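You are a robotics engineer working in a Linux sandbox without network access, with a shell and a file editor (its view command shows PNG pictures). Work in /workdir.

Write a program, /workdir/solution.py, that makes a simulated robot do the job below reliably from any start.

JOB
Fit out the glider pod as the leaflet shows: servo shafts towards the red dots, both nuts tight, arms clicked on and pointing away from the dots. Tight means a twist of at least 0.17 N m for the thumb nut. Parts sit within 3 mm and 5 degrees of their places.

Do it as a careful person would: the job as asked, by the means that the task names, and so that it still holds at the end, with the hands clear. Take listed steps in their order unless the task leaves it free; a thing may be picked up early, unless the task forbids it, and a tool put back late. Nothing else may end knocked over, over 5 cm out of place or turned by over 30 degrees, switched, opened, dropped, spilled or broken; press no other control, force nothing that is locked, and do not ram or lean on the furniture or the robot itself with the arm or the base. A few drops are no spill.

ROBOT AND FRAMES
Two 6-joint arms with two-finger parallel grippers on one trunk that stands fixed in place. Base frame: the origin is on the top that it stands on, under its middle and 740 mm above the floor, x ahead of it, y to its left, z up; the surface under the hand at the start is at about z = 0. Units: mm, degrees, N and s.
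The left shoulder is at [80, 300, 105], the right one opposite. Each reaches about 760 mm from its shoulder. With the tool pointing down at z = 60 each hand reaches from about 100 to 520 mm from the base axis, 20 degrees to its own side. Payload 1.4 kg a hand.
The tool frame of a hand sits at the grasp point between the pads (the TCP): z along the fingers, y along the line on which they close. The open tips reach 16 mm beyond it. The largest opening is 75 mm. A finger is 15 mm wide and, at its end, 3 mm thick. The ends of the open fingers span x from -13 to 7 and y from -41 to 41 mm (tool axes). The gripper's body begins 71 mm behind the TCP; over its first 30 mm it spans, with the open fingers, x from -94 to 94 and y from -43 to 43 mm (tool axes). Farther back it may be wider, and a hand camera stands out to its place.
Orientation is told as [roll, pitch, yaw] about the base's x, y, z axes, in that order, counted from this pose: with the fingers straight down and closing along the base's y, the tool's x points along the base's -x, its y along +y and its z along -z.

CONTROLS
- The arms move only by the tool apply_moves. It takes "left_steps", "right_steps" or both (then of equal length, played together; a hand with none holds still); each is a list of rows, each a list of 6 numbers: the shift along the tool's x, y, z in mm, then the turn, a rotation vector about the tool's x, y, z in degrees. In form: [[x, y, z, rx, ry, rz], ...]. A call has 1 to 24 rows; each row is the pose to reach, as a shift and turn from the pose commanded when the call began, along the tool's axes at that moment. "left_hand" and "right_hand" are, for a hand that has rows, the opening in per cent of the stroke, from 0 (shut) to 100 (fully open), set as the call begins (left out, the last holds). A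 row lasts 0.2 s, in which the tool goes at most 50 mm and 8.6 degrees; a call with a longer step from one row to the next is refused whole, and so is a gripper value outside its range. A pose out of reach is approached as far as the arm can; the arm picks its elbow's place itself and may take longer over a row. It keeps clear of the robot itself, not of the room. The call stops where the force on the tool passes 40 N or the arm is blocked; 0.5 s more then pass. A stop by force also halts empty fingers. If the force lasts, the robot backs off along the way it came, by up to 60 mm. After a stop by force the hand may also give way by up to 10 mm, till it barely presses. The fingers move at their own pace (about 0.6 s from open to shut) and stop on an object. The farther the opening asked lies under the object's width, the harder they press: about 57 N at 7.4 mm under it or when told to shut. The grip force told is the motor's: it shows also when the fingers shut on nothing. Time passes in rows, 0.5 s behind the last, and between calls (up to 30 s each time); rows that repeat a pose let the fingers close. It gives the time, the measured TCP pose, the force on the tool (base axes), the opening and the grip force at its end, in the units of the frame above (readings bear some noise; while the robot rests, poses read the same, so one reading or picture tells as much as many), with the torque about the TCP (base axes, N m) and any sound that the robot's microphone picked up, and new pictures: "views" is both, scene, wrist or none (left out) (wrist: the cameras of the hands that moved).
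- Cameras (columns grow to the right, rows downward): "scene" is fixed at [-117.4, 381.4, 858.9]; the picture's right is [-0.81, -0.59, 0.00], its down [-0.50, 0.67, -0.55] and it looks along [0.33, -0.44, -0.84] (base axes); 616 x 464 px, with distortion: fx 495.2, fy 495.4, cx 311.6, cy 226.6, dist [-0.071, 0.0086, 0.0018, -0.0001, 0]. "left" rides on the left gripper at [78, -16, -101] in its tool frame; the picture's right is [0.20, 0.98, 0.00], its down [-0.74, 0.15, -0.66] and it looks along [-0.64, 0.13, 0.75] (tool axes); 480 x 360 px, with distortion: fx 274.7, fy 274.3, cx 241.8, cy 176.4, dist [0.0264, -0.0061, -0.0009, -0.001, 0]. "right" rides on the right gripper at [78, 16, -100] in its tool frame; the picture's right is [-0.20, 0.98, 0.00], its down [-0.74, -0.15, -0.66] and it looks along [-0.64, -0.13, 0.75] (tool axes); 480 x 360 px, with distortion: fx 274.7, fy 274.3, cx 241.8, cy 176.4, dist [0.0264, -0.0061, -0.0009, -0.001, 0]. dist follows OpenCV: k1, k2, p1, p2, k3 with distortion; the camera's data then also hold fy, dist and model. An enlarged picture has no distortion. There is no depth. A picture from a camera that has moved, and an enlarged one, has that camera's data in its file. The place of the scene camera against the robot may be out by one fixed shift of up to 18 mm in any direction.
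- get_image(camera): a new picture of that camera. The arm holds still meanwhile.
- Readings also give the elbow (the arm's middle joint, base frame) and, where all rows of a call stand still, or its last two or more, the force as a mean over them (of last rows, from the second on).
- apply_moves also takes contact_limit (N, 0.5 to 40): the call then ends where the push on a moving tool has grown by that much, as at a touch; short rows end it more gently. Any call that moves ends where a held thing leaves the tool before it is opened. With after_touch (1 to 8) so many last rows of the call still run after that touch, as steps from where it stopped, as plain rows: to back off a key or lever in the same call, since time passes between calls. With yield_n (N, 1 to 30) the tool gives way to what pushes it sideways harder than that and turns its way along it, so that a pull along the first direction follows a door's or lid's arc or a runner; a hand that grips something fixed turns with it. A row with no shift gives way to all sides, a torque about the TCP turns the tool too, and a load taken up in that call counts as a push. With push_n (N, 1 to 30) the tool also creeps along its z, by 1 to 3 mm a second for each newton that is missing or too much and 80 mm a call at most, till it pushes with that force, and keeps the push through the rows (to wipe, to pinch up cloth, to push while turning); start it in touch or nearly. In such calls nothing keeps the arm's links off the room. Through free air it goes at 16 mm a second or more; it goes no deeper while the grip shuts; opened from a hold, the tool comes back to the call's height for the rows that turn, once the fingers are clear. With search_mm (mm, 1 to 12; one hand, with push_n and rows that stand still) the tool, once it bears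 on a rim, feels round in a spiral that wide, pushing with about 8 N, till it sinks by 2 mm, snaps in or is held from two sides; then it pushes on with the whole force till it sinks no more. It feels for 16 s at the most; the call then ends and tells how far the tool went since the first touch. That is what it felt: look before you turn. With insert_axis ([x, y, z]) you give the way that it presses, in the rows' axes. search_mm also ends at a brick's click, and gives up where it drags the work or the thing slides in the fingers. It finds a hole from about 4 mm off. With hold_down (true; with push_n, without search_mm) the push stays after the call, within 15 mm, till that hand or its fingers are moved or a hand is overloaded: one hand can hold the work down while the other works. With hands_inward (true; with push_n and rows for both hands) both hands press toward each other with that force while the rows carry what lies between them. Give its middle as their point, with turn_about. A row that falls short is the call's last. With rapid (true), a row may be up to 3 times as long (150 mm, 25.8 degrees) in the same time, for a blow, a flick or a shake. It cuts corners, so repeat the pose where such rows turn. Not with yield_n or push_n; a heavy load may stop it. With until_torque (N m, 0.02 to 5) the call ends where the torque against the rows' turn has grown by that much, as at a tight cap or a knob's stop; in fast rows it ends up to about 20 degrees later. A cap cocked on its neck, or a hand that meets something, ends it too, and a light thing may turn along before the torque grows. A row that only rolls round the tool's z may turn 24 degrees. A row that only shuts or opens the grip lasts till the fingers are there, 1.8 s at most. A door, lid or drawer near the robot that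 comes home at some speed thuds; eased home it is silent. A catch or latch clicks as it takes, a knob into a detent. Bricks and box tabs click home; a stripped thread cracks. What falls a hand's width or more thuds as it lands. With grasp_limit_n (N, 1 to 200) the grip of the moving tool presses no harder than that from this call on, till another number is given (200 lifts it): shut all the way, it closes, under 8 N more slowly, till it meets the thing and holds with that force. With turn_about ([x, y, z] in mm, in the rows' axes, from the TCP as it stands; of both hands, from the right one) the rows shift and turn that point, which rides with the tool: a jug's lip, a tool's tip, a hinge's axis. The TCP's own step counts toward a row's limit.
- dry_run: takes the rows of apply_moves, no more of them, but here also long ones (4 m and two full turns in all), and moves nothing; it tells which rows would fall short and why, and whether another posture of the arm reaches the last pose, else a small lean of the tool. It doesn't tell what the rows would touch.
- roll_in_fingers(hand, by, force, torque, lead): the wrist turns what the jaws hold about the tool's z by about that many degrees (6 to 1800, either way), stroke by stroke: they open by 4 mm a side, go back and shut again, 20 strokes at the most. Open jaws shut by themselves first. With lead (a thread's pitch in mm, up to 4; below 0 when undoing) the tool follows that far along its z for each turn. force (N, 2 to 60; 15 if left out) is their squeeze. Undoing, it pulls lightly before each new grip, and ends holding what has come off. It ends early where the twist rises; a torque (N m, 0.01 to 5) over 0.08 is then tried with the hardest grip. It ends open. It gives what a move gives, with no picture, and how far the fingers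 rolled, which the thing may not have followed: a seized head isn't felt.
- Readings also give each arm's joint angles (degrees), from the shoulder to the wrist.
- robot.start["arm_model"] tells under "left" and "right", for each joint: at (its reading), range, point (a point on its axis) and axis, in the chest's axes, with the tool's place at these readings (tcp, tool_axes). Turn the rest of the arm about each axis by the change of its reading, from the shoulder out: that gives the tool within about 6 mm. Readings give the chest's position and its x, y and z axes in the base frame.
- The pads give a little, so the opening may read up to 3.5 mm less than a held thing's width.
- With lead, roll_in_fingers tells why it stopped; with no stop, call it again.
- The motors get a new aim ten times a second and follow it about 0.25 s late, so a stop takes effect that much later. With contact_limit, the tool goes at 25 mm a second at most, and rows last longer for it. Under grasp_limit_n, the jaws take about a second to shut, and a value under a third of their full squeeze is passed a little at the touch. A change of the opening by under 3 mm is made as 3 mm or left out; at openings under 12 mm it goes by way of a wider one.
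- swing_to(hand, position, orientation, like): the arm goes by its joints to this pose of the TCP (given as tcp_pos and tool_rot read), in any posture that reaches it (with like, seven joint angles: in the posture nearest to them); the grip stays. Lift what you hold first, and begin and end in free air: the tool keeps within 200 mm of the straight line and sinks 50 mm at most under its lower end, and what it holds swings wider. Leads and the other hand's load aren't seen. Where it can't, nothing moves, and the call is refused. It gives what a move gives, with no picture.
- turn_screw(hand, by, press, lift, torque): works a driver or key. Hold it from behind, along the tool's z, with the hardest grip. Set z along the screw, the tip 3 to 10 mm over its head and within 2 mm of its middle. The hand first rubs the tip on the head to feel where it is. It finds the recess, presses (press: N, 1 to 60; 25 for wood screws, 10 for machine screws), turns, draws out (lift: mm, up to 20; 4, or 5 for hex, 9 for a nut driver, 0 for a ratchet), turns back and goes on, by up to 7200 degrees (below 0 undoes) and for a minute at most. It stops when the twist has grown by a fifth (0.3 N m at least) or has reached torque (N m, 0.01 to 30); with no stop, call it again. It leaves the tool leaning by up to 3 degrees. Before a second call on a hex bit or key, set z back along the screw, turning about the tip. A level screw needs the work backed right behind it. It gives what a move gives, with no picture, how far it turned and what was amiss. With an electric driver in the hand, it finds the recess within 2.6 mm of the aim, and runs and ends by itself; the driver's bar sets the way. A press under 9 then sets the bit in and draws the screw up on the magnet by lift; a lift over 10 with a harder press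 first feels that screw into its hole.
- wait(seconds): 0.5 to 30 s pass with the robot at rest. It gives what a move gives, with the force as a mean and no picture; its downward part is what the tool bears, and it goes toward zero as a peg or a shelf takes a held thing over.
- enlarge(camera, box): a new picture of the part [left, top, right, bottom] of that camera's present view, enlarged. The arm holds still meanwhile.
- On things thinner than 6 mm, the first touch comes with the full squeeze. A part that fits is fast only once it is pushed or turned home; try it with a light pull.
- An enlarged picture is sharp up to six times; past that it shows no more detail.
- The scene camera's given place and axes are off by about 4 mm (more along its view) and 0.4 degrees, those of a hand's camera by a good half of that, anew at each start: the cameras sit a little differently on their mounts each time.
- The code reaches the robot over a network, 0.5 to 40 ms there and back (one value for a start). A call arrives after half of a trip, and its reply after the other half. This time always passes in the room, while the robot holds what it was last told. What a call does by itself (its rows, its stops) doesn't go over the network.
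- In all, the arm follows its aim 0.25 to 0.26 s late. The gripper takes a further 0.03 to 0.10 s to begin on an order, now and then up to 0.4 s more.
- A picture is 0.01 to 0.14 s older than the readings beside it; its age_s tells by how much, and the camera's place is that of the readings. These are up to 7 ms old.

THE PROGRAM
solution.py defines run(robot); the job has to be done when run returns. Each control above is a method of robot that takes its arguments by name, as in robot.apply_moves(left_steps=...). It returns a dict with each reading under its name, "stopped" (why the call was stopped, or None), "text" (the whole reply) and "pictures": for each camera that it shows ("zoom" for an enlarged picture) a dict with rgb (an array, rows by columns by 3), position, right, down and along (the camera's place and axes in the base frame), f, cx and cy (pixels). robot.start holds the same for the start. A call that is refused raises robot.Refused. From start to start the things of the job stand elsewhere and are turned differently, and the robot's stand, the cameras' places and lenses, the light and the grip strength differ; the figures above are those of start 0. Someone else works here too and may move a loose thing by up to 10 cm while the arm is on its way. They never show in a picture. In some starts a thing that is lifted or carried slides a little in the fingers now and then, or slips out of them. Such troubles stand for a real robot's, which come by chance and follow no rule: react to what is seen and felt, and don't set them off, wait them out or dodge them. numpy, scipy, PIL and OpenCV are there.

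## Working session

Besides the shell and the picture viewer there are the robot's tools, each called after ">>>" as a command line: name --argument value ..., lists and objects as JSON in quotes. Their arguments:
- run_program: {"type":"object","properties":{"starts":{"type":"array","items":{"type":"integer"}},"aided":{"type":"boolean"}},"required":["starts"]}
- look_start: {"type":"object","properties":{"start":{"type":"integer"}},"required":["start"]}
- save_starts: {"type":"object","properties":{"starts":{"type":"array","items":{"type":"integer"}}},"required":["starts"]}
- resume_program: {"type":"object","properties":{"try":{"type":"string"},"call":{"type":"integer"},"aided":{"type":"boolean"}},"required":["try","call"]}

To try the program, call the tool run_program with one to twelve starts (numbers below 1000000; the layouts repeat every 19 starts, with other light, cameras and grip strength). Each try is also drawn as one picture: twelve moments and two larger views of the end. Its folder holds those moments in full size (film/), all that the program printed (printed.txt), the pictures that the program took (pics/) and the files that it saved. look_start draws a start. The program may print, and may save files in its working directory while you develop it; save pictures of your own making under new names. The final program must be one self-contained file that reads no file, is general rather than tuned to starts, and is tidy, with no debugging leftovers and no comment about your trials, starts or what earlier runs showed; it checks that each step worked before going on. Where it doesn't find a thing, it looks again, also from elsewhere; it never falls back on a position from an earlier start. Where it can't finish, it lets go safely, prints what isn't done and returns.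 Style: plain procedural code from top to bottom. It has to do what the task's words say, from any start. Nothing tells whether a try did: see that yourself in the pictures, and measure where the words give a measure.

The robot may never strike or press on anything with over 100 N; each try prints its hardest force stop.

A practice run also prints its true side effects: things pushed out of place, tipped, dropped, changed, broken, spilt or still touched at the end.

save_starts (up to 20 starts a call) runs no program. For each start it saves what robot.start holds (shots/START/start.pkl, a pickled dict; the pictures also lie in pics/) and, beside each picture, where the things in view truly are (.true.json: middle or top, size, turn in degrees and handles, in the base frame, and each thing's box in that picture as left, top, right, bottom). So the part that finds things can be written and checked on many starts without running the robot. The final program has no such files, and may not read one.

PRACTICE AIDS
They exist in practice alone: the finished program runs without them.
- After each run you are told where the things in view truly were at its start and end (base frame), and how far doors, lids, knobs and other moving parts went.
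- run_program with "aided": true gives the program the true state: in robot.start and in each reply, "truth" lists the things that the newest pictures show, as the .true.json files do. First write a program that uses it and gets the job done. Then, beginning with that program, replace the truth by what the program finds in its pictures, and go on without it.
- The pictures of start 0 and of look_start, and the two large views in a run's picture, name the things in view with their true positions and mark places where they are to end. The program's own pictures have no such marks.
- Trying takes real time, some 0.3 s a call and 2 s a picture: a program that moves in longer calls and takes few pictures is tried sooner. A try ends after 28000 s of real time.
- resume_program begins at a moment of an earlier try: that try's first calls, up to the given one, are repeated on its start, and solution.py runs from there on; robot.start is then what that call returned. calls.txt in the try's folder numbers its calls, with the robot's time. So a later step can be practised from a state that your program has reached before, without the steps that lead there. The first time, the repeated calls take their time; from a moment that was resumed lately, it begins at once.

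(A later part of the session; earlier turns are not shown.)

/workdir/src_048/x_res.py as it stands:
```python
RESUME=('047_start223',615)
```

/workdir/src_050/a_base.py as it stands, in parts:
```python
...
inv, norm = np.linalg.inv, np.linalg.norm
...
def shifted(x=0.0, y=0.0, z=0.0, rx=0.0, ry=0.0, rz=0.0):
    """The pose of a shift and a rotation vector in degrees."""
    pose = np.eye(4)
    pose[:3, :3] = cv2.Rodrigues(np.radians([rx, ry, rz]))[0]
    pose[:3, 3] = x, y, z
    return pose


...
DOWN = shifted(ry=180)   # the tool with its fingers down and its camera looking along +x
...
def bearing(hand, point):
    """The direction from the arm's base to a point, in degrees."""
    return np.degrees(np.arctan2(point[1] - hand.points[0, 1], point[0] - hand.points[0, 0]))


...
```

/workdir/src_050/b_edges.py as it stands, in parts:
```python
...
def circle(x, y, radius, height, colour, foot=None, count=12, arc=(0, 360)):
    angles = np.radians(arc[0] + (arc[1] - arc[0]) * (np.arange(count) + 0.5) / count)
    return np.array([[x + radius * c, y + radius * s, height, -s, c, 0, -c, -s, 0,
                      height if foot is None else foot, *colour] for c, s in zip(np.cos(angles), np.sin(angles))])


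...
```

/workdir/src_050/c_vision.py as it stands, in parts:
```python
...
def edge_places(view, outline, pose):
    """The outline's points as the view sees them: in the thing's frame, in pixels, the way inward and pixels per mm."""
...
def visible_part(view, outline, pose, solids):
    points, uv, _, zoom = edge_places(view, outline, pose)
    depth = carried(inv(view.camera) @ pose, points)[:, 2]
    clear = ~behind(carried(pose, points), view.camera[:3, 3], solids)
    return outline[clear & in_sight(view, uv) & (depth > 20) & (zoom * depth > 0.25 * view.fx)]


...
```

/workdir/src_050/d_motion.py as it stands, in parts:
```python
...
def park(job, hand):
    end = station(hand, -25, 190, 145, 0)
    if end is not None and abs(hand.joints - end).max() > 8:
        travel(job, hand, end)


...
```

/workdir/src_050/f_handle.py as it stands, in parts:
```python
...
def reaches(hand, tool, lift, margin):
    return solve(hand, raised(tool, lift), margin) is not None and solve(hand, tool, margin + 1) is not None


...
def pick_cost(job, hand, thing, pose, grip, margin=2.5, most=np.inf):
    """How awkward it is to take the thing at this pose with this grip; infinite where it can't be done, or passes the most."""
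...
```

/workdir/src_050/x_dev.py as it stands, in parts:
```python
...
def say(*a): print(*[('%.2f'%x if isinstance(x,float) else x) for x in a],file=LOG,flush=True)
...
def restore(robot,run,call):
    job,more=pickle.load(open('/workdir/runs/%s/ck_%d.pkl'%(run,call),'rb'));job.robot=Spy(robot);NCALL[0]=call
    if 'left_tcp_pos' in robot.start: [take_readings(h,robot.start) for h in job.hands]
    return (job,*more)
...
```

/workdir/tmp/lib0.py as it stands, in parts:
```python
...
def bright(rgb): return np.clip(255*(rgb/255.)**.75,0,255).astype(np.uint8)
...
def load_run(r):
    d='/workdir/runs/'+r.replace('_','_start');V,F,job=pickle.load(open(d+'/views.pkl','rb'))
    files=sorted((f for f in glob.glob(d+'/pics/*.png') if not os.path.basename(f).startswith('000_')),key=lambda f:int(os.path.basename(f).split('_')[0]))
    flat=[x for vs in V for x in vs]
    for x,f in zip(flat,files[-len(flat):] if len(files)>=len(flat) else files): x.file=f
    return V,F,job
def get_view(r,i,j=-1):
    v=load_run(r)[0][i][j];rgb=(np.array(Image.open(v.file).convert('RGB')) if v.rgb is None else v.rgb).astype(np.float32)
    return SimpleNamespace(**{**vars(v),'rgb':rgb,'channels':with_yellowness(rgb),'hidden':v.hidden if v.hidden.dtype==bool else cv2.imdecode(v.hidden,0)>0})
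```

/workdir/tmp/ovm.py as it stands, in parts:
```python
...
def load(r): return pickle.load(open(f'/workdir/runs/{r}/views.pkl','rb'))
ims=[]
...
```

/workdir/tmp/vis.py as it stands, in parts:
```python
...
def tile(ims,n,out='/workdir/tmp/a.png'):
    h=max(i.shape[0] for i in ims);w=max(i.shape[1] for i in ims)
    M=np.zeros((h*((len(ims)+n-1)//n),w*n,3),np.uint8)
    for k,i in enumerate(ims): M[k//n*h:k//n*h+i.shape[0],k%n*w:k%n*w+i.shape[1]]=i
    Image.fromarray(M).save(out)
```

```bash
cd /workdir && cat tmp/ov.py; python tmp/ov.py 060_start435 4 86:1 103:1 120:1 188:1 189:1 190:1 193:1 198:1; ls -t tmp/*.png | head -2; sed -n 205,524p solution.py
```

```text
# ov.py RUN ncols view[:0|1] ...  overlays all logged fits of these views
from lib0 import *
import sys
V,F,job=pickle.load(open(f'/workdir/runs/{sys.argv[1]}/views.pkl','rb'));ims=[]
for a in sys.argv[3:]:
    i,j=(list(map(int,a.split(':')))+[-1])[:2];v=V[i][j];im=bright(v.rgb).copy()
    if v.hidden is not None: cv2.drawContours(im,cv2.findContours(v.hidden.astype(np.uint8),0,1)[0],-1,(0,120,255),1)
    for f,col in zip([f for f in F if f['view']==i],[(255,0,255),(0,255,255),(255,128,0),(0,255,0)]*3):
        v.camera=f['cams'][j]
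        for u in edge_places(v,visible_part(v,f['outline'],f['guess'],f['solids']),f['pose'])[1]: cv2.circle(im,(int(u[0]*8),int(u[1]*8)),8,col,-1,cv2.LINE_AA,3)
    cv2.putText(im,a,(3,14),0,0.5,(255,0,255),1);ims.append(im)
tile(ims,int(sys.argv[2]))
tmp/c0.png
tmp/c1.png


def box_corners(x, y, half_x, half_y):
    return [(x - half_x, y - half_y), (x + half_x, y - half_y), (x + half_x, y + half_y), (x - half_x, y + half_y)]


def circle(x, y, radius, height, colour, foot=None, count=12, arc=(0, 360)):
    angles = np.radians(arc[0] + (arc[1] - arc[0]) * (np.arange(count) + 0.5) / count)
    return np.array([[x + radius * c, y + radius * s, height, -s, c, 0, -c, -s, 0,
                      height if foot is None else foot, *colour] for c, s in zip(np.cos(angles), np.sin(angles))])


def ridge(corners, inward, colour, gap=2.0):
    """Points along a line through corners in space."""
    rows = []
    for start, end in zip(np.array(corners[:-1], float), np.array(corners[1:], float)):
        count = max(2, round(norm(end - start) / gap))
        for k in range(count):
            point = start + (end - start) * (k + 0.5) / count
            rows.append([*point, *(end - start) / norm(end - start), *inward, point[2], *colour])
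    return np.array(rows)


def solid(xs, ys, zs):
    limits = np.array([xs, ys, zs], float)
    return shifted(*limits.mean(1)), abs(limits[:, 1] - limits[:, 0]) / 2


def solids_at(kind, pose):
    return [(pose @ place, half) for place, half in SOLIDS[kind]]


def finger_outline(width):
    rows = []
    for side in (-1, 1):
        back = [(6.5, side * (width / 2 + y), z) for y, z in ((3.25, 12.4), (5.65, -0.7), (7.9, -12.1), (13.2, -24.6))]
        pad = [(x, side * width / 2, z) for x, z in ((4.5, 15), (-4.3, 14.9), (-6.1, 13), (-16.5, 1.4), (-23.5, -8.4))]
        rows += [ridge(back, (0, -side, 0), DARK), ridge(pad, (0, side, 0), DARK)]
    return np.vstack(rows)


def finger_sections(width, side):
    """The corners of a finger's cross-sections from its tip up, in the tool frame."""
    return np.array([[(x, side * (width / 2 + y), z) for x in (6.5, rear) for y in (0, thick)]
                     for z, rear, thick in ((15, -5.5, 3), (2, -17, 5.5), (-12, -29, 8), (-25, -42, 13), (-42, -62, 24),
                                            (-52, -94, 30), (-72, -94, 30))])


def pod_outline():
    rows = [polygon(box_corners(0, BAY, 18.4, 30), DECK, DARK, gap=5),
            polygon(box_corners(0, 2.5, 35, 112.5), DECK, BLUE, gap=8)]
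    for y in POCKETS:
        rows += [polygon(box_corners(0, y, 20.3, 10.3), DECK, DARK), circle(31, y, 2.6, DECK, RED, count=8)]
    return np.vstack(rows + [circle(0, y, 7, DECK + 1.5, BLUE, DECK) for y in STUDS])


def servo_outline():
    rows = [polygon(box_corners(-7.95, 0, 9.55, 8.05), 39.1, BRIGHT, gap=2), circle(10.1, 0, 2.45, 45.3, BRASS, 41.7, count=10)]
    for end in (-1, 1):
        rows += [circle(end * 24, y, 1.85, 29.4, BRASS, count=8) for y in (-4.8, 4.8)]
        for height, up in ((10.7, 1), (20.6, -1)):
            rows += [ridge([(-17, end * 10.1, height), (17, end * 10.1, height)], (0, 0, up), BLUE, 5),
                     ridge([(end * 20.1, -7, height), (end * 20.1, 7, height)], (0, 0, up), BLUE, 5)]
    return np.vstack(rows)


def frame_outline():
    corners = [(64, -28), (101, -11), (101, 11), (64, 28)]
    rows = [polygon(corners + [(-x, -y) for x, y in corners], 4, RED, 0, gap=6)]
    rows += [polygon(box_corners(x, 0, 10.65, 20.65), 0, -RED, 4, gap=4) for x in POCKETS]
    return np.vstack(rows + [circle(x, 0, 3, 4, DARK, count=8) for x in STUDS])


def nut_outline(rim=YELLOW):
    return np.vstack([circle(0, 0, 12, 13, rim, 5.4, count=32), circle(0, 0, 2.85, 13, ANY)])


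def arm_outline():
    rows = [circle(0, 0, 5.8, 9.7, BRIGHT, 0, count=14, arc=(-120, 120)), edge((-27, 1), (-27, -1), 9.5, BRIGHT, 6.5),
            edge((-6, 4.55), (-23, 2.9), 9.5, BRIGHT, 6.5, gap=2), edge((-23, -2.9), (-6, -4.55), 9.5, BRIGHT, 6.5, gap=2)]
    return np.vstack(rows + [circle(x, 0, 0.8, 9.5, DARK, count=4) for x in (-12, -16, -20, -24)])


def battery_outline():
    rows = []
    for end in (-1, 1):
        rows += [edge((end * 21, -end * 6), (end * 21, end * 6), 29, BRIGHT, gap=1.2),
                 edge((end * 18, end * 8.85), (-end * 18, end * 8.85), 29, BRIGHT, gap=2.5)]
    return np.vstack(rows)


OUTLINES = {"pod": pod_outline(), "servo": servo_outline(), "frame": frame_outline(), "nut": nut_outline(),
            "arm": arm_outline(), "battery": battery_outline()}
SOLIDS = {
    "pod": [solid((-x, x), ys, (0, top)) for x, ys, top in (
        (9, (-185, -165), 46), (19, (-165, -150), 52), (27, (-150, -135), 55), (38, (-135, 185), DECK), (24, (185, 236), 50),
        (56, (-137, 182), 14), (56, (-107, -83), 46), (56, (88, 112), 46))]
    + [solid((-2.5, 2.5), (y - 2.5, y + 2.5), (DECK, DECK + 18.5)) for y in STUDS],
    "servo": [solid((-20, 20), (-10, 10), (0, 39)), solid((-27, 27), (-8.8, 8.8), (26.8, 29.4)),
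              solid((8.5, 11.5), (-1.5, 1.5), (39, 45))],
    "frame": [solid((end * x0, end * x1), (-y, y), (0, 4)) for end in (-1, 1)
              for x0, x1, y in ((9, 36, 28), (54, 70, 28), (70, 86, 22), (86, 101, 15))]
    + [solid((-66, 66), (side * 19, side * 29), (0, 4)) for side in (-1, 1)],
    "nut": [solid((-9, 9), (-9, 9), (0, 13))],
    "arm": [solid((-4.5, 4.5), (-4.5, 4.5), (0, 9.5)), solid((-26, 0), (-3, 3), (6.5, 9.5))],
    "battery": [solid((-26, 26), (-14.5, 14.5), (0, 29))],
}


# ---------------------------------------------------------------- fitting outlines to pictures

def pixels(view, points):
    """Where points, given in the camera's frame, lie in its picture."""
    depth = np.maximum(points[..., 2], 1.0)
    x, y = points[..., 0] / depth, points[..., 1] / depth
    k1, k2, p1, p2, _ = view.dist
    r2 = np.minimum(x * x + y * y, 2.0)
    grow = 1 + k1 * r2 + k2 * r2 * r2
    u = x * grow + 2 * p1 * x * y + p2 * (r2 + 2 * x * x)
    v = y * grow + 2 * p2 * x * y + p1 * (r2 + 2 * y * y)
    return np.stack([view.fx * u + view.cx, view.fy * v + view.cy], -1)


def with_yellowness(rgb):
    """The picture with a fourth channel, in which brass stands out however light or dark it mirrors."""
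    return np.dstack([rgb, 110 * np.log((rgb[..., 1] + 40) / (rgb[..., 2] + 40))])


def new_view(picture, camera):
    rgb = picture["rgb"].astype(np.float32)
    return SimpleNamespace(
        rgb=rgb, channels=with_yellowness(rgb), camera=camera, fx=picture["f"], fy=picture.get("fy", picture["f"]),
        cx=picture["cx"], cy=picture["cy"], dist=np.asarray(picture.get("dist", np.zeros(5)), float), hidden=None)


def in_sight(view, uv, border=3):
    """Which of these pixels lie in the picture and are not covered by the hand."""
    rows, columns = view.rgb.shape[:2]
    u, v = uv[..., 0], uv[..., 1]
    inside = (u > border) & (u < columns - 1 - border) & (v > border) & (v < rows - 1 - border)
    if view.hidden is not None:
        inside &= ~view.hidden[np.clip(v, 0, rows - 1).astype(int), np.clip(u, 0, columns - 1).astype(int)]
    return inside


def shows(view, point):
    seen = carried(inv(view.camera), point)
    return seen[2] > 20 and in_sight(view, pixels(view, seen))


def covered_by_hand(view, tool, width):
    """The part of the picture that the fingers and the gripper's body cover."""
    hulls = [[(x, y, z) for x in (-62, 4) for y in (-70, 70) for z in (-58, -100)]]
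    for side in (-1, 1):
        sections = finger_sections(width, side)
        hulls += [np.vstack(pair) for pair in zip(sections, sections[1:])]
    mask = np.zeros(view.rgb.shape[:2], np.uint8)
    for hull in hulls:
        corners = cv2.convexHull(pixels(view, carried(inv(view.camera) @ tool, hull)).astype(np.int32))
        cv2.fillConvexPoly(mask, corners, 1)
    return cv2.dilate(mask, np.ones((round(view.fx / 110) * 2 + 1,) * 2, np.uint8)) > 0


def behind(points, eye, solids):
    """Which points are hidden from the eye by one of the solids."""
    hidden = np.zeros(len(points), bool)
    for pose, half in solids:
        start, end = carried(inv(pose), points), carried(inv(pose), eye)
        way = np.where(abs(end - start) < 1e-6, 1e-6, end - start)
        one, other = (0.7 - half - start) / way, (half - 0.7 - start) / way
        enter, leave = np.minimum(one, other).max(1), np.maximum(one, other).min(1)
        hidden |= (enter < leave) & (leave > 0) & (enter < 1)
    return hidden


def edge_places(view, outline, pose):
    """The outline's points as the view sees them: in the thing's frame, in pixels, the way inward and pixels per mm."""
    to_camera = inv(view.camera) @ pose
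    eye = inv(to_camera)[:3, 3]
    points, along, inward = outline[:, 0:3].copy(), outline[:, 3:6], outline[:, 6:9]
    facing = ((eye - points) * inward).sum(1) < 0
    points[:, 2] = np.where(facing, outline[:, 9], points[:, 2])
    seen = carried(to_camera, points)
    uv = pixels(view, seen)
    tangent = pixels(view, carried(to_camera, points + 0.1 * along)) - uv
    across = tangent[:, ::-1] * (1, -1) / np.maximum(norm(tangent, axis=1), 1e-9)[:, None]
    zoom = ((pixels(view, carried(to_camera, points + 0.1 * inward)) - uv) * across).sum(1) / 0.1
    return points, uv, across * np.sign(zoom)[:, None], abs(zoom)


def visible_part(view, outline, pose, solids):
    points, uv, _, zoom = edge_places(view, outline, pose)
    depth = carried(inv(view.camera) @ pose, points)[:, 2]
    clear = ~behind(carried(pose, points), view.camera[:3, 3], solids)
    return outline[clear & in_sight(view, uv) & (depth > 20) & (zoom * depth > 0.25 * view.fx)]


def find_edges(view, uv, across, colours, reach):
    """How far inward from each pixel, within its reach, the colour changes most as expected; and by how much."""
    steps = np.linspace(-1, 1, 25)[None] * reach[:, None]
    half = np.maximum(0.9, reach / 10)[:, None]
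    sideways = across[:, ::-1] * (1, -1)
    change = 0
    for sign in (1, -1):
        for lane in (-1, 0, 1):
            at = (uv + lane * sideways)[:, None] + across[:, None] * (steps + sign * half)[..., None]
            samples = cv2.remap(view.channels, at.astype(np.float32), None, cv2.INTER_LINEAR, borderMode=cv2.BORDER_REPLICATE)
            change = change + sign * samples / 3
    rise = np.where(colours.any(1)[:, None], np.einsum("nsc,nc->ns", change, colours), norm(change[..., :3], axis=2) / 2)
    favoured = rise * (1 - 0.4 * np.linspace(-1, 1, 25) ** 2)
    peak = np.zeros(rise.shape, bool)
    peak[:, 1:-1] = (rise[:, 1:-1] >= rise[:, :-2]) & (rise[:, 1:-1] >= rise[:, 2:])
    best = np.clip(np.argmax(np.where(peak, favoured, -1e9), 1), 1, 23)
    row = np.arange(len(uv))
    before, top, after = rise[row, best - 1], rise[row, best], rise[row, best + 1]
    fine = np.clip(0.5 * (before - after) / np.minimum(before - 2 * top + after, -1e-6), -1, 1)
    return steps[row, best] + fine * reach / 12, np.where(peak[row, best], top, 0)


def fit(views, outline, guess, spread, reach, solids=(), pivot=np.eye(4)):
    """Moves a thing from its guessed pose till its outline lies on the edges in the views.

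    spread tells how far it may be off along and about the axes of the pivot (a pose in its own frame), and
    reach (mm) how far edges are looked for at first. Points behind the solids are left out.
    Gives the pose, the share of the points in sight that found their edge, and their number.
    """
    pose, stiffness = guess, 1 / np.asarray(spread, float) ** 2
    reaches = [reach * 0.6 ** k for k in range(9) if reach * 0.6 ** k > 0.9] + [0.8, 0.8]
    nudges = [pivot @ shifted(*step) @ inv(pivot) for step in np.eye(6) * 0.01]
    parts = [visible_part(view, outline, guess, solids) for view in views]
    for reach in reaches:
        slopes, misses, scales = [], [], []
        for view, part in zip(views, parts):
            if not len(part):
                continue
            points, uv, across, zoom = edge_places(view, part, pose)
            span = np.maximum(reach * zoom, 2.0)
            offset, rise = find_edges(view, uv, across, part[:, 10:], span)
            good = (rise > 9) & in_sight(view, uv)
            to_camera = inv(view.camera) @ pose
            moved = [((pixels(view, carried(to_camera @ nudge, points)) - uv) * across).sum(1) / 0.01 for nudge in nudges]
            slopes.append(np.array(moved).T[good])
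            misses.append(offset[good])
            scales.append(span[good] / 4)
        if sum(map(len, misses)) < 6:
            return SimpleNamespace(pose=guess, share=0.0, hits=0)
        slopes, misses, scales = np.vstack(slopes), np.concatenate(misses), np.concatenate(scales)
        strayed, step = as_step(inv(guess @ pivot) @ pose @ pivot), np.zeros(6)
        for soften in (3, 2, 1.3, 1, 1):
            weights = 1 / (1 + ((misses - slopes @ step) / (scales * soften)) ** 2) ** 2 / scales ** 2
            step = np.linalg.solve(slopes.T @ (slopes * weights[:, None]) + np.diag(stiffness),
                                   slopes.T @ (weights * misses) - stiffness * strayed)
        pose = pose @ pivot @ shifted(*step) @ inv(pivot)
    hits = int((abs(misses - slopes @ step) < 1.5 * scales).sum())
    return SimpleNamespace(pose=pose, share=hits / sum(map(len, parts)), hits=hits)


# ---------------------------------------------------------------- spotting things in a picture

def on_plane(view, uv, height):
    """Where the lines of sight through these pixels meet a level plane."""
    matrix = np.array([[view.fx, 0, view.cx], [0, view.fy, view.cy], [0, 0, 1]])
    flat = cv2.undistortPoints(np.asarray(uv, float).reshape(-1, 1, 2), matrix, view.dist)[:, 0]
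    rays = np.c_[flat, np.ones(len(flat))] @ view.camera[:3, :3].T
    return view.camera[:3, 3] + rays * ((height - view.camera[2, 3]) / np.minimum(rays[:, 2], -0.05))[:, None]


def whiteness(rgb):
    return rgb.min(2)


def redness(rgb):
    return (rgb[..., 0] - rgb[..., 1]) / (rgb[..., 0] + rgb[..., 1] + 20)


def brassiness(rgb):
    return (rgb[..., 0] - rgb[..., 2]) / (rgb[..., 0] + rgb[..., 2] + 20)


def patches(view, measure, levels, height, size):
    """The poses on the table under level patches or holes of this length and width."""
    values, found = measure(cv2.GaussianBlur(view.rgb, (0, 0), 0.7)), []
    for level in levels:
        for contour in cv2.findContours((values > level).astype(np.uint8), cv2.RETR_LIST, cv2.CHAIN_APPROX_SIMPLE)[0]:
            if cv2.contourArea(contour) < 25 or not in_sight(view, contour[:, 0], 0).all():
                continue
            (x, y), sides, angle = cv2.minAreaRect(on_plane(view, contour, height)[:, :2].astype(np.float32))
            pose = shifted(x, y, rz=angle if sides[0] > sides[1] else angle + 90)
            fitting = (abs(np.sort(sides)[::-1] - size) < 2 + 0.25 * np.array(size)).all()
            if fitting and norm(view.camera[:2, 3] - (x, y)) < 450 and all(apart(pose, other) > 2 for other in found):
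                found.append(pose)
    return found


# How each kind shows: a measure of colour, its levels, the patch's height and size, and the thing's poses from there.
WHITE_LEVELS = (190, 160, 130, 100, 220)
MARKS = {
    "pod": (whiteness, (100, 70, 130), DECK, (40.6, 20.6),
            [shifted(rz=turn) @ shifted(y=y) for turn in (0, 180) for y in POCKETS]),
    "servo": (whiteness, WHITE_LEVELS, 39, (19, 16), [shifted(rz=turn) @ shifted(8) for turn in (0, 90, 180, 270)]),
    "frame": (redness, (0.3,), 2, (41, 20), [shifted(0, y, rz=90) for y in POCKETS]),
    "nut": (brassiness, (0.3, 0.12, 0.5), 11, (26, 23), [shifted()]),
    "arm": (whiteness, WHITE_LEVELS, 8, (34, 14), [shifted(rz=turn) @ shifted(10.5) for turn in (0, 180)]),
    "battery": (whiteness, WHITE_LEVELS, 29, (42, 18), [shifted()]),
}


def spot(view, kind, floor=0, spread=(4, 4, 3, 0.7, 0.7, 8)):
    """The fits of this kind's outline at all patches that could belong to it, standing at the height of the floor."""
    measure, levels, height, size, offsets = MARKS[kind]
    found = []
    for patch in patches(view, measure, levels, floor + height, size):
        fits = [fit([view], OUTLINES[kind], guess, spread, 4, solids_at(kind, guess))
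                for guess in (raised(patch @ offset, floor) for offset in offsets)]
        found.append(max(fits, key=lambda one: one.hits * one.share))
    return found


# ---------------------------------------------------------------- telling how a thing lies that may have tumbled
# A shape is a list of convex pieces, each given by its corners. A stripe is a list of faces in another colour.Traceback (most recent call last):
  File "/workdir/tmp/ov.py", line 6, in <module>
    i,j=(list(map(int,a.split(':')))+[-1])[:2];v=V[i][j];im=bright(v.rgb).copy()
                                                            ~~~~~~^^^^^^^
  File "/workdir/tmp/lib0.py", line 7, in bright
    def bright(rgb): return np.clip(255*(rgb/255.)**.75,0,255).astype(np.uint8)
                                         ~~~^~~~~
TypeError: unsupported operand type(s) for /: 'NoneType' and 'float'
```

```bash
cd /workdir && awk '/WAY #1522/,/WAY #1826/' runs/060_start435/log.txt | grep -v -E "find_held|relocate" | cut -c1-200
```

```text
WAY #1522 arm right 11.60 0 True o30 [ 249.87 -241.64   20.19] 0.97 
    v213 find_again sh 0.85 85 [-0.41  1.01 -0.03  0.    0.    0.25]
    v213 find_again sh 0.87 87 [-0.39  1.01 -0.07  0.    0.    0.26]
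    v213 find_again sh 0.86 86 [-0.21  0.43  0.74  0.    0.    0.8 ]
  #1527 near True [ 14.9  -5.5 126.5  59.   91.   10.9] [-1.1   0.15 -0.95 -0.16 -0.    0.02] F [0.6 0.3 0.8] M [-0.02  0.03  0.  ] w 31.00 0.20 t 1680.70
    v214 find_again sh 0.92 92 [ 0.98  0.8  -1.99  0.    0.    0.09]
    v214 find_again sh 0.92 92 [ 1.    0.8  -2.03  0.    0.    0.07]
    v214 find_again sh 0.92 92 [ 0.67  0.   -0.82  0.    0.    0.16]
    shut dz -0.75 [-0.29  0.28  0.86] 11.30
  #1537 pick True  F [-0.2  0.1 -0.2] M [0.04 0.   0.01] w 11.30 51.40 t 1686.60
  low 45 45 42 42 25 13 28 28 53 53 53 53 53 63 71 75 82 88 88 88 89
  #1563 lined True [-0.72 -0.71 -0.64 -0.11 -0.29  0.8 ] F [ 0.   0.  -0.4] M [ 0.03  0.   -0.04] w 11.30 51.10 t 1702.60
  #1565 push 8  [-0.39 -0.02  5.13  1.01 -1.03  0.82] F [0.4 1.  8.9] M [-0.03  0.06  0.01] w 11.30 50.90 t 1706.10
  #1585 lined True [-0.08 -0.41 -0.45 -0.21  0.19 -0.08] F [-0.2  2.2  0.7] M [-0.01  0.01  0.  ] w 11.30 51.10 t 1717.20
  #1587 push 8  [ 0.18  0.11  5.51  0.7  -0.36 -0.19] F [1.2 2.3 9.2] M [-0.06  0.02  0.02] w 11.30 51.30 t 1720.70
  #1588 apply_moves   the right tool went since the first touch: [0.3, 0.0, -0.1]
  #1588 push 8 {'search_mm': 4} [-0.71  0.76  5.15  1.93  0.98 -0.9 ] F [-0.2 -1.4  9.1] M [ 0.01  0.08 -0.01] w 11.30 51.20 t 1737.40
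  #1606 lined True [ 0.34  0.17  2.88 -0.26 -0.26  0.51] F [0.7 0.3 0.7] M [ 0.02 -0.01 -0.03] w 11.30 51.00 t 1748.30
  #1608 push 8  [ 0.05  0.1   5.03  0.56 -0.8   0.6 ] F [2.  0.7 9.7] M [-0.02  0.03 -0.02] w 11.30 50.80 t 1752.20
  #1609 apply_moves   the right tool went since the first touch: [0.2, 0.0, -0.1]
  #1609 push 8 {'search_mm': 4} [0.19 0.08 4.83 1.59 0.44 0.28] F [ 0.6  0.  11.5] M [-0.07  0.14 -0.03] w 11.30 51.00 t 1768.90
  #1635 lined True [ 0.39  0.   -0.42  0.26 -0.16  0.22] F [-0.7  0.5  0.4] M [0.02 0.02 0.  ] w 11.30 50.80 t 1783.70
  #1637 push 8  [ 0.38  0.19  5.35  0.95 -0.11  0.39] F [ 1.9  2.4 10.4] M [-0.09  0.04 -0.01] w 11.30 50.90 t 1787.20
  #1638 apply_moves   the right tool went since the first touch: [0.4, 0.0, -0.1]
  #1638 push 8 {'search_mm': 4} [ 0.14  0.73  4.84  1.87  1.12 -0.15] F [ 0.8 -0.1 11.5] M [-0.08  0.06 -0.02] w 11.30 51.10 t 1803.90
  #1666 lined True [-0.9  -0.64  0.76  0.05 -0.1  -0.28] F [-0.9 -1.6  0.2] M [ 0.   -0.01 -0.03] w 11.30 50.70 t 1818.70
  #1668 push 8  [-0.04  0.61  5.14  1.26 -0.55 -0.16] F [0.2 0.9 8.8] M [-0.07  0.03  0.  ] w 11.30 51.10 t 1822.40
  #1669 apply_moves   the right tool went since the first touch: [0.2, 0.0, -0.1]
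  #1669 push 8 {'search_mm': 4} [-0.93  1.32  4.79  1.92  0.47 -0.31] F [-0.3 -4.   8.6] M [0.05 0.09 0.04] w 11.30 50.80 t 1839.10
  #1674 enter True [-0.73  1.2   5.42  1.11  0.93 -0.19] F [-1.5 -2.6  1.6] M [0.07 0.04 0.02] w 11.30 50.60 t 1843.60
  #1675 push 14  [-0.39  1.16  4.75  1.82  0.46 -0.02] F [ 1.4  0.9 13.9] M [-0.07  0.05 -0.05] w 11.30 50.90 t 1845.70
  #1676 push 20  [-0.57  1.27  4.43  2.53  0.3   0.15] F [-0.3 -0.5 20. ] M [-0.07  0.04 -0.02] w 11.30 51.10 t 1847.80
  #1677 apply_moves   the right tool went since the first touch: [0.0, 0.2, 0.0]
  #1677 push 8 {'search_mm': 3} [ 0.77  0.68  4.59  2.13  0.27 -0.39] F [ 0.2 -0.5 10.8] M [-0.02  0.01  0.04] w 11.30 51.30 t 1864.50
  #1678 push 23  [-0.32  1.31  4.14  3.33  0.44  0.62] F [-0.5 -0.8 22.1] M [-0.01  0.06 -0.03] w 11.30 51.10 t 1866.60
  #1684 click False [ 3.25  1.72 13.59  0.56  0.21  0.26] F [ 0.1 -1.7 -0.8] M [0.06 0.06 0.02] w 11.30 51.00 t 1873.20
  low 88 88 87 80 74 62 51 13 13 13 14
    v241 find_again sh 0.86 86 [ 3.9  -0.39 -3.21 -0.   -0.    0.43]
    v241 find_again sh 0.87 87 [ 3.93 -0.4  -3.25 -0.   -0.    0.39]
    v241 find_again sh 0.86 86 [ 0.39 -0.04 -0.5  -0.   -0.   -0.13]
  #1697 put True at [315. -67.   0.]  F [ 0.1 -0.1 -1. ] M [ 0.03 -0.01  0.03] w 23.20 0.10 t 1885.40
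    lie search 3 arm up sh 0.97 at [317. -66.   0.]
    lie examine 3 arm up sh 0.98 at [317. -65.   0.]
    v245 examine sh 0.65 98 [-0.04  0.27 -0.53 -0.    0.   -0.64]
    v245 examine sh 0.13 20 [  1.16  -0.24   0.76  -0.     0.   -12.7 ]
  around [('battery', 286, 218, 0), ('arm', 198, -241, 19), ('nut?', 524, -34, 3), ('arm', 303, -239, 18), ('battery?', 176, 38, 10), ('nut?', 527, -58, 2), ('arm', 317, -65, -1)]
CK 1730
WAY #1735 arm right 11.60 0 True o30 [317.   -64.95  -0.53] 87.36 
    v248 find_again sh 0.92 92 [0.04 0.23 0.88 0.   0.   0.02]
    v248 find_again sh 0.93 93 [0.02 0.23 0.94 0.   0.   0.  ]
    v248 find_again sh 0.92 92 [ 0.39  0.09 -0.74  0.    0.    0.21]
  #1740 near True [ 47.5  25.7  93.1  60.5  91.1 -42.9] [-1.14 -0.15 -1.34 -0.01 -0.39 -0.22] F [-3.4 -3.2  1. ] M [ 0.    0.   -0.03] w 30.70 0.10 t 1933.30
    v249 find_again sh 0.93 93 [ 1.17  0.2  -3.29 -0.    0.   -0.51]
    v249 find_again sh 0.94 94 [ 1.19  0.2  -3.32 -0.    0.   -0.49]
    v249 find_again sh 0.59 59 [ 2.33 -0.55 -5.24 -0.   -0.    0.26]
    v249 find_again sh 0.94 94 [ 0.53 -0.13 -0.72 -0.    0.   -0.07]
    shut dz 0.07 [0.04 0.24 0.14] 11.30
  #1750 pick True  F [ 0.3 -0.6 -1.1] M [ 0.04 -0.04  0.01] w 11.30 50.70 t 1939.20
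  low 13 13 13 21 63 71 77 82 88 88 88 89
  #1776 lined True [-0.45 -0.42 -0.17 -0.17  0.02  1.25] F [-0.3 -0.9 -0.5] M [0.03 0.02 0.  ] w 11.30 50.70 t 1955.00
  #1778 push 8  [-1.08  0.01  2.15  0.24 -0.26  1.56] F [ 2.6  3.8 10.3] M [-0.07 -0.01 -0.01] w 11.30 50.80 t 1958.50
  #1806 lined True [ 0.41 -0.27 -0.95  0.02  0.07 -0.48] F [-0.5 -0.4 -1.1] M [-0.02 -0.01  0.05] w 11.30 51.30 t 1973.40
  #1808 enter True [ 0.59 -0.05 -0.15  0.22 -0.02 -0.48] F [0.4 1.7 1.6] M [-0.04 -0.06  0.02] w 11.30 50.60 t 1975.70
  #1809 push 14  [-0.1   0.91 -1.15  1.62 -0.29 -0.54] F [ 0.2 -0.4 11.4] M [-0.03 -0.03 -0.01] w 11.30 51.20 t 1977.80
  #1810 apply_moves   heard: snap
  #1810 push 20  [-0.4   0.96 -2.79  2.42 -0.28 -0.63] F [ 1.   0.2 19.7] M [-0.11  0.   -0.01] w 11.30 51.50 t 1979.90
  #1815 click True [-0.32  0.67 -1.67  1.21  0.1  -0.56] F [-1.1 -2.2  2.4] M [ 0.07 -0.03 -0.02] w 11.30 51.10 t 1985.00
    v263 in_place sh 0.81 81 [ 0.04  0.1  -0.57 -0.01  0.02 -1.49]
    v263 in_place sh 0.80 80 [ 0.04  0.1  -0.57 -0.01  0.02 -1.47]
  in_place True [ 0.04  0.1  -0.57 -0.01  0.02 -1.49]
CK 1820
WAY #1826 arm right 11.60 0 True o30 [ 198.23 -241.14   18.95] 0.94 
```

```bash
cd /workdir && cat tmp/lib0.py; ls tmp/*.py | tr '\n' ' '; ls runs/060_start435 | head -40 | tr '\n' ' '; ls runs/060_start435/pics | sort -n | awk -F_ '$1>=610 && $1<=630' | tr '\n' ' '
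```

```text
import glob as _g
exec(''.join(open(f).read() for f in sorted(_g.glob('/workdir/src/[a-h]_*.py'))))
import pickle
from PIL import Image
np.set_printoptions(precision=2,suppress=True,linewidth=200)
from vis import tile
def bright(rgb): return np.clip(255*(rgb/255.)**.75,0,255).astype(np.uint8)
def overlay(view,outline,pose,sc=1,solids=()):
    im=cv2.resize(bright(view.rgb),None,fx=sc,fy=sc,interpolation=cv2.INTER_CUBIC)
    for u in (edge_places(view,visible_part(view,outline,pose,solids),pose)[1]+.5)*sc-.5: cv2.circle(im,(int(u[0]*8),int(u[1]*8)),8,(255,0,255),-1,cv2.LINE_AA,3)
    return im
import functools,os,glob
@functools.lru_cache(4)
def load_run(r):
    d='/workdir/runs/'+r.replace('_','_start');V,F,job=pickle.load(open(d+'/views.pkl','rb'))
    files=sorted((f for f in glob.glob(d+'/pics/*.png') if not os.path.basename(f).startswith('000_')),key=lambda f:int(os.path.basename(f).split('_')[0]))
    flat=[x for vs in V for x in vs]
    for x,f in zip(flat,files[-len(flat):] if len(files)>=len(flat) else files): x.file=f
    return V,F,job
def get_view(r,i,j=-1):
    v=load_run(r)[0][i][j];rgb=(np.array(Image.open(v.file).convert('RGB')) if v.rgb is None else v.rgb).astype(np.float32)
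    return SimpleNamespace(**{**vars(v),'rgb':rgb,'channels':with_yellowness(rgb),'hidden':v.hidden if v.hidden.dtype==bool else cv2.imdecode(v.hidden,0)>0})
tmp/ba.py tmp/ba2.py tmp/cal1.py tmp/cal2.py tmp/cal3.py tmp/cal4.py tmp/cal5.py tmp/conv.py tmp/cover.py tmp/drops.py tmp/e1.py tmp/e2.py tmp/e3.py tmp/e4.py tmp/e5.py tmp/ed.py tmp/fing.py tmp/fing2.py tmp/kin.py tmp/lib0.py tmp/lm.py tmp/m_fing.py tmp/m_rest.py tmp/m_servo.py tmp/m_servo2.py tmp/meas.py tmp/mg.py tmp/mont.py tmp/nutmos.py tmp/nutset.py tmp/ov.py tmp/ovm.py tmp/reach.py tmp/sd.py tmp/sm.py tmp/snap.py tmp/snap2.py tmp/solution_plain_050.py tmp/t1.py tmp/t10.py tmp/t11.py tmp/t12.py tmp/t13.py tmp/t14.py tmp/t15.py tmp/t16.py tmp/t2.py tmp/t3.py tmp/t4.py tmp/t5.py tmp/t6.py tmp/t7.py tmp/t8.py tmp/t9.py tmp/t_116.py tmp/t_R.py tmp/t_bat.py tmp/t_bay.py tmp/t_cand.py tmp/t_carve.py tmp/t_cen.py tmp/t_col.py tmp/t_fing.py tmp/t_fing2.py tmp/t_held.py tmp/t_inh.py tmp/t_j.py tmp/t_lie.py tmp/t_lie2.py tmp/t_low.py tmp/t_map.py tmp/t_msk.py tmp/t_near.py tmp/t_nut.py tmp/t_nut2.py tmp/t_nut3.py tmp/t_ortho.py tmp/t_plan.py tmp/t_plan2.py tmp/t_pos.py tmp/t_set.py tmp/t_slid.py tmp/t_slide.py tmp/t_spot.py tmp/t_stat.py tmp/t_stock.py tmp/t_turn.py tmp/t_turn2.py tmp/t_turn3.py tmp/vis.py tmp/vv.py calls.txt ck_1080.pkl ck_121.pkl ck_1221.pkl ck_1489.pkl ck_1730.pkl ck_1820.pkl ck_1876.pkl ck_1928.pkl ck_193.pkl ck_1979.pkl ck_263.pkl ck_330.pkl ck_387.pkl ck_566.pkl ck_621.pkl ck_713.pkl ck_801.pkl ck_888.pkl ck_992.pkl film film.png log.txt pics printed.txt solution.py views.pkl 612_right.json 612_right.png 613_zoom.json 613_zoom.png 
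```

```bash
cd /workdir && cat tmp/ovm.py; cd tmp && cat > t_gl.py <<'E'
from lib0 import *
import sys
r=sys.argv[1];V,F,job=load_run(r);ims=[]
for i in map(int,sys.argv[3:]):
    v=get_view(r,i,1);im=bright(v.rgb).copy()
    fs=[f for f in F if f['view']==i and f['who'] in('find_again','find_held')]
    for f in fs[-1:]:
        v.camera=f['cams'][1]
        for u in edge_places(v,visible_part(v,f['outline'],f['guess'],f['solids']),f['pose'])[1]: cv2.circle(im,(int(u[0]*8),int(u[1]*8)),8,(255,0,255),-1,cv2.LINE_AA,3)
    cv2.putText(im,str(i),(3,14),0,0.5,(255,0,255),1);ims.append(im)
tile(ims,int(sys.argv[2]))
E
cat vis.py | head -20; python t_gl.py 060_435 4 86 103 120 188 189 190 193 198; ls -t *.png | head -1
```

```text
# ovm.py ncols scale RUN:view[:0|1] ...  overlays logged fits (last fit per view) from several runs
from lib0 import *
import sys,functools
@functools.lru_cache(1)
def load(r): return pickle.load(open(f'/workdir/runs/{r}/views.pkl','rb'))
ims=[]
for a in sys.argv[3:]:
    r,*ij=a.split(':');i,j=(list(map(int,ij))+[-1])[:2];V,F,_=load(r.replace('_','_start'));v=V[i][j];im=bright(v.rgb).copy()
    fs={f['who']:f for f in F if f['view']==i}
    for f,col in zip(fs.values(),[(255,0,255),(0,255,255),(255,128,0)]):
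        v.camera=f['cams'][j]
        for u in edge_places(v,visible_part(v,f['outline'],f['guess'],f['solids']),f['pose'])[1]: cv2.circle(im,(int(u[0]*8),int(u[1]*8)),9,col,-1,cv2.LINE_AA,3)
    s=float(sys.argv[2]);im=cv2.resize(im,None,fx=s,fy=s,interpolation=cv2.INTER_AREA)
    cv2.putText(im,a,(3,14),0,0.5,(255,0,255),1);ims.append(im)
tile(ims,int(sys.argv[1]))
import numpy as np, cv2, pickle
from scipy.spatial.transform import Rotation as Rot
from scipy.optimize import least_squares
from PIL import Image
np.set_printoptions(precision=2,suppress=True,linewidth=200)
def camT(p):
    T=np.eye(4); R=np.stack([p['right'],p['down'],p['along']],1); T[:3,:3]=Rot.from_matrix(R).as_matrix(); T[:3,3]=p['position']; return T
def proj(p,T,X):
    c=(np.asarray(X,float)-T[:3,3])@T[:3,:3]; x=c[...,0]/c[...,2]; y=c[...,1]/c[...,2]
    if 'dist' in p:
        k1,k2,p1,p2,k3=p['dist']; r2=np.minimum(x*x+y*y,2); g=1+k1*r2+k2*r2*r2
        x,y=x*g+2*p1*x*y+p2*(r2+2*x*x),y*g+p1*(r2+2*y*y)+2*p2*x*y
    return np.stack([p['f']*x+p['cx'],p.get('fy',p['f'])*y+p['cy']],-1)
def rays(p,T,uv):
    uv=np.asarray(uv,float).reshape(-1,1,2)
    K=np.array([[p['f'],0,p['cx']],[0,p.get('fy',p['f']),p['cy']],[0,0,1]])
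    n=cv2.undistortPoints(uv,K,np.asarray(p.get('dist',np.zeros(5)),float)).reshape(-1,2)
    return np.c_[n,np.ones(len(n))]@T[:3,:3].T
def onz(p,T,uv,z):
    d=rays(p,T,uv); return T[:3,3]+d*((z-T[2,3])/d[:,2])[:,None]
a.png
```

View /workdir/tmp/a.png

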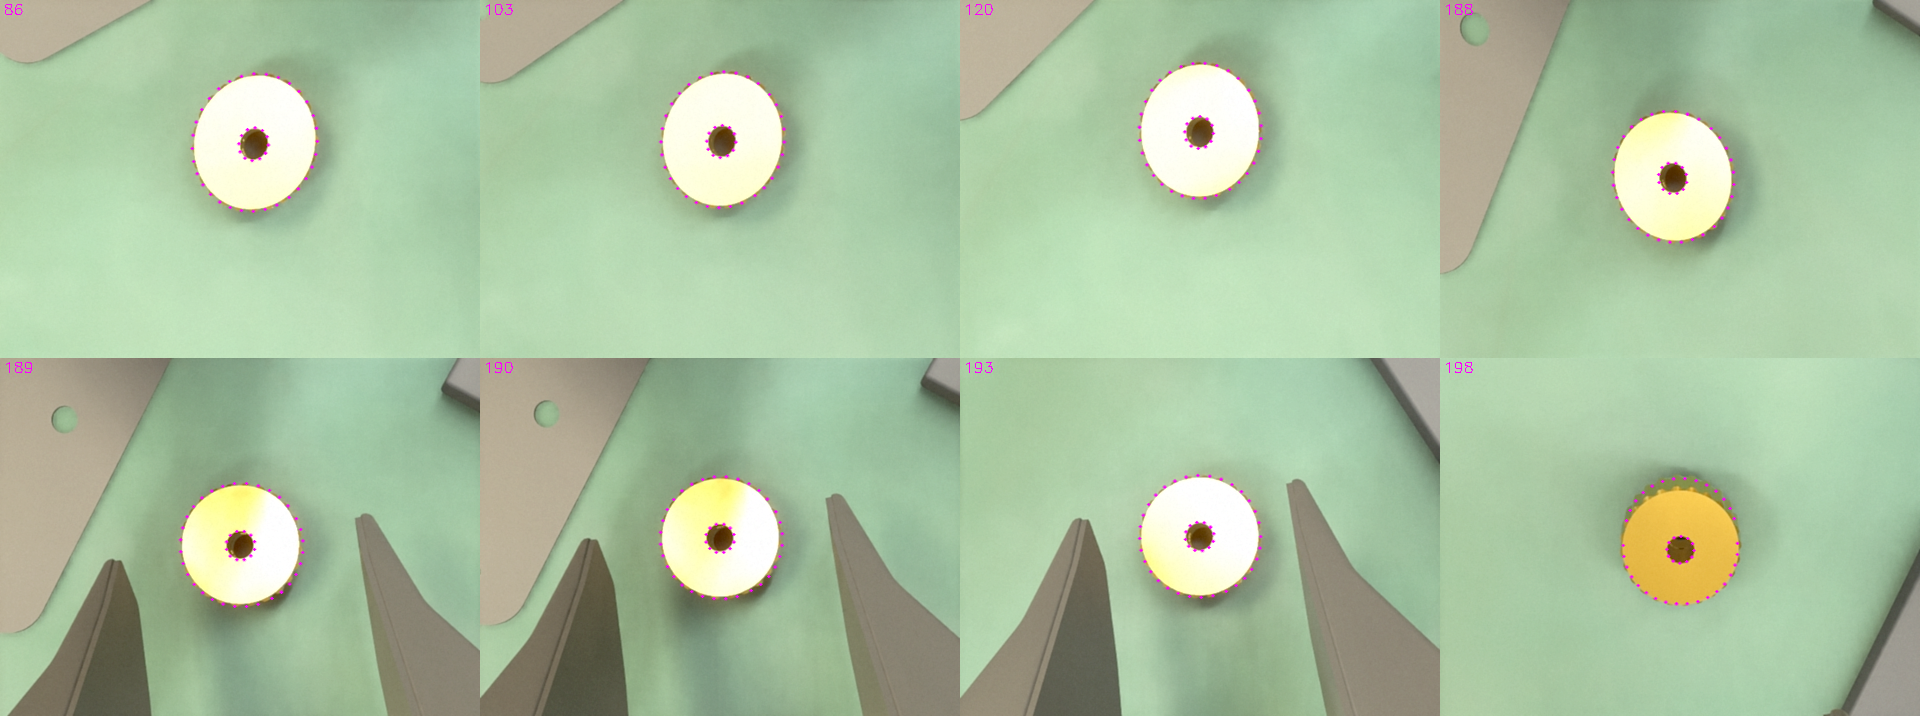

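```bash
cd /workdir && cat > src/x_win.py <<'E'

import glob
def run(robot):
    f=robot.start['pictures']['right']['f']
    for d in glob.glob('/workdir/runs/060_start*'):
        V=pickle.load(open(d+'/views.pkl','rb'))[0]
        if any(abs(v[0].fx-f)<1e-6 and v[0].hand=='right' for v in V[:30]): break
    else: print('none');return
    for c in sorted(int(x.split('ck_')[1][:-4]) for x in glob.glob(d+'/ck_*.pkl')):
        job=pickle.load(open(d+'/ck_%d.pkl'%c,'rb'))[0]
        if any(t.kind=='nut' and t.state=='fitted' for t in job.things): break
    job=restore(robot,d.split('/')[-1],c)[0];job.tried=[];hand=job.hands[1];LAST['job']=job
    thing=min((t for t in job.things if t.kind=='nut'),key=lambda t:norm(t.pose[:2,3]-(135,-358)))
    say(d,c,thing.pose[:3,3],hand.errors[10:13]);b=bearing(hand,thing.pose[:3,3])
    for dr in (0,-3):
      for spare in (19,9):
        for lean in (-30,-34,-37):
            pose=shifted(*thing.pose[:2,3],0,rz=b)@shifted(dr);out=[];n=NCALL[0]
            for turn in range(-90,91,5):
                g=SimpleNamespace(pose=shifted(z=4.5+0.08*abs(lean),rz=turn)@shifted(ry=-lean)@shifted(z=15)@DOWN,lean=lean,width=24,opening=24+spare,over=16.5,play=2,cost=0)
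                ok=pick_cost(job,hand,thing,pose,g)<np.inf
                out.append('#' if ok else 'r' if reaches(hand,pose@g.pose,g.over,2.5) else '.')
            say(dr,spare,lean,''.join(out))
    park(job,hand)
E
echo "RESUME=None" > src/x_res.py; ./build.sh src/x_dev.py src/x_res.py src/x_win.py
```

```text
1991 solution.py
```

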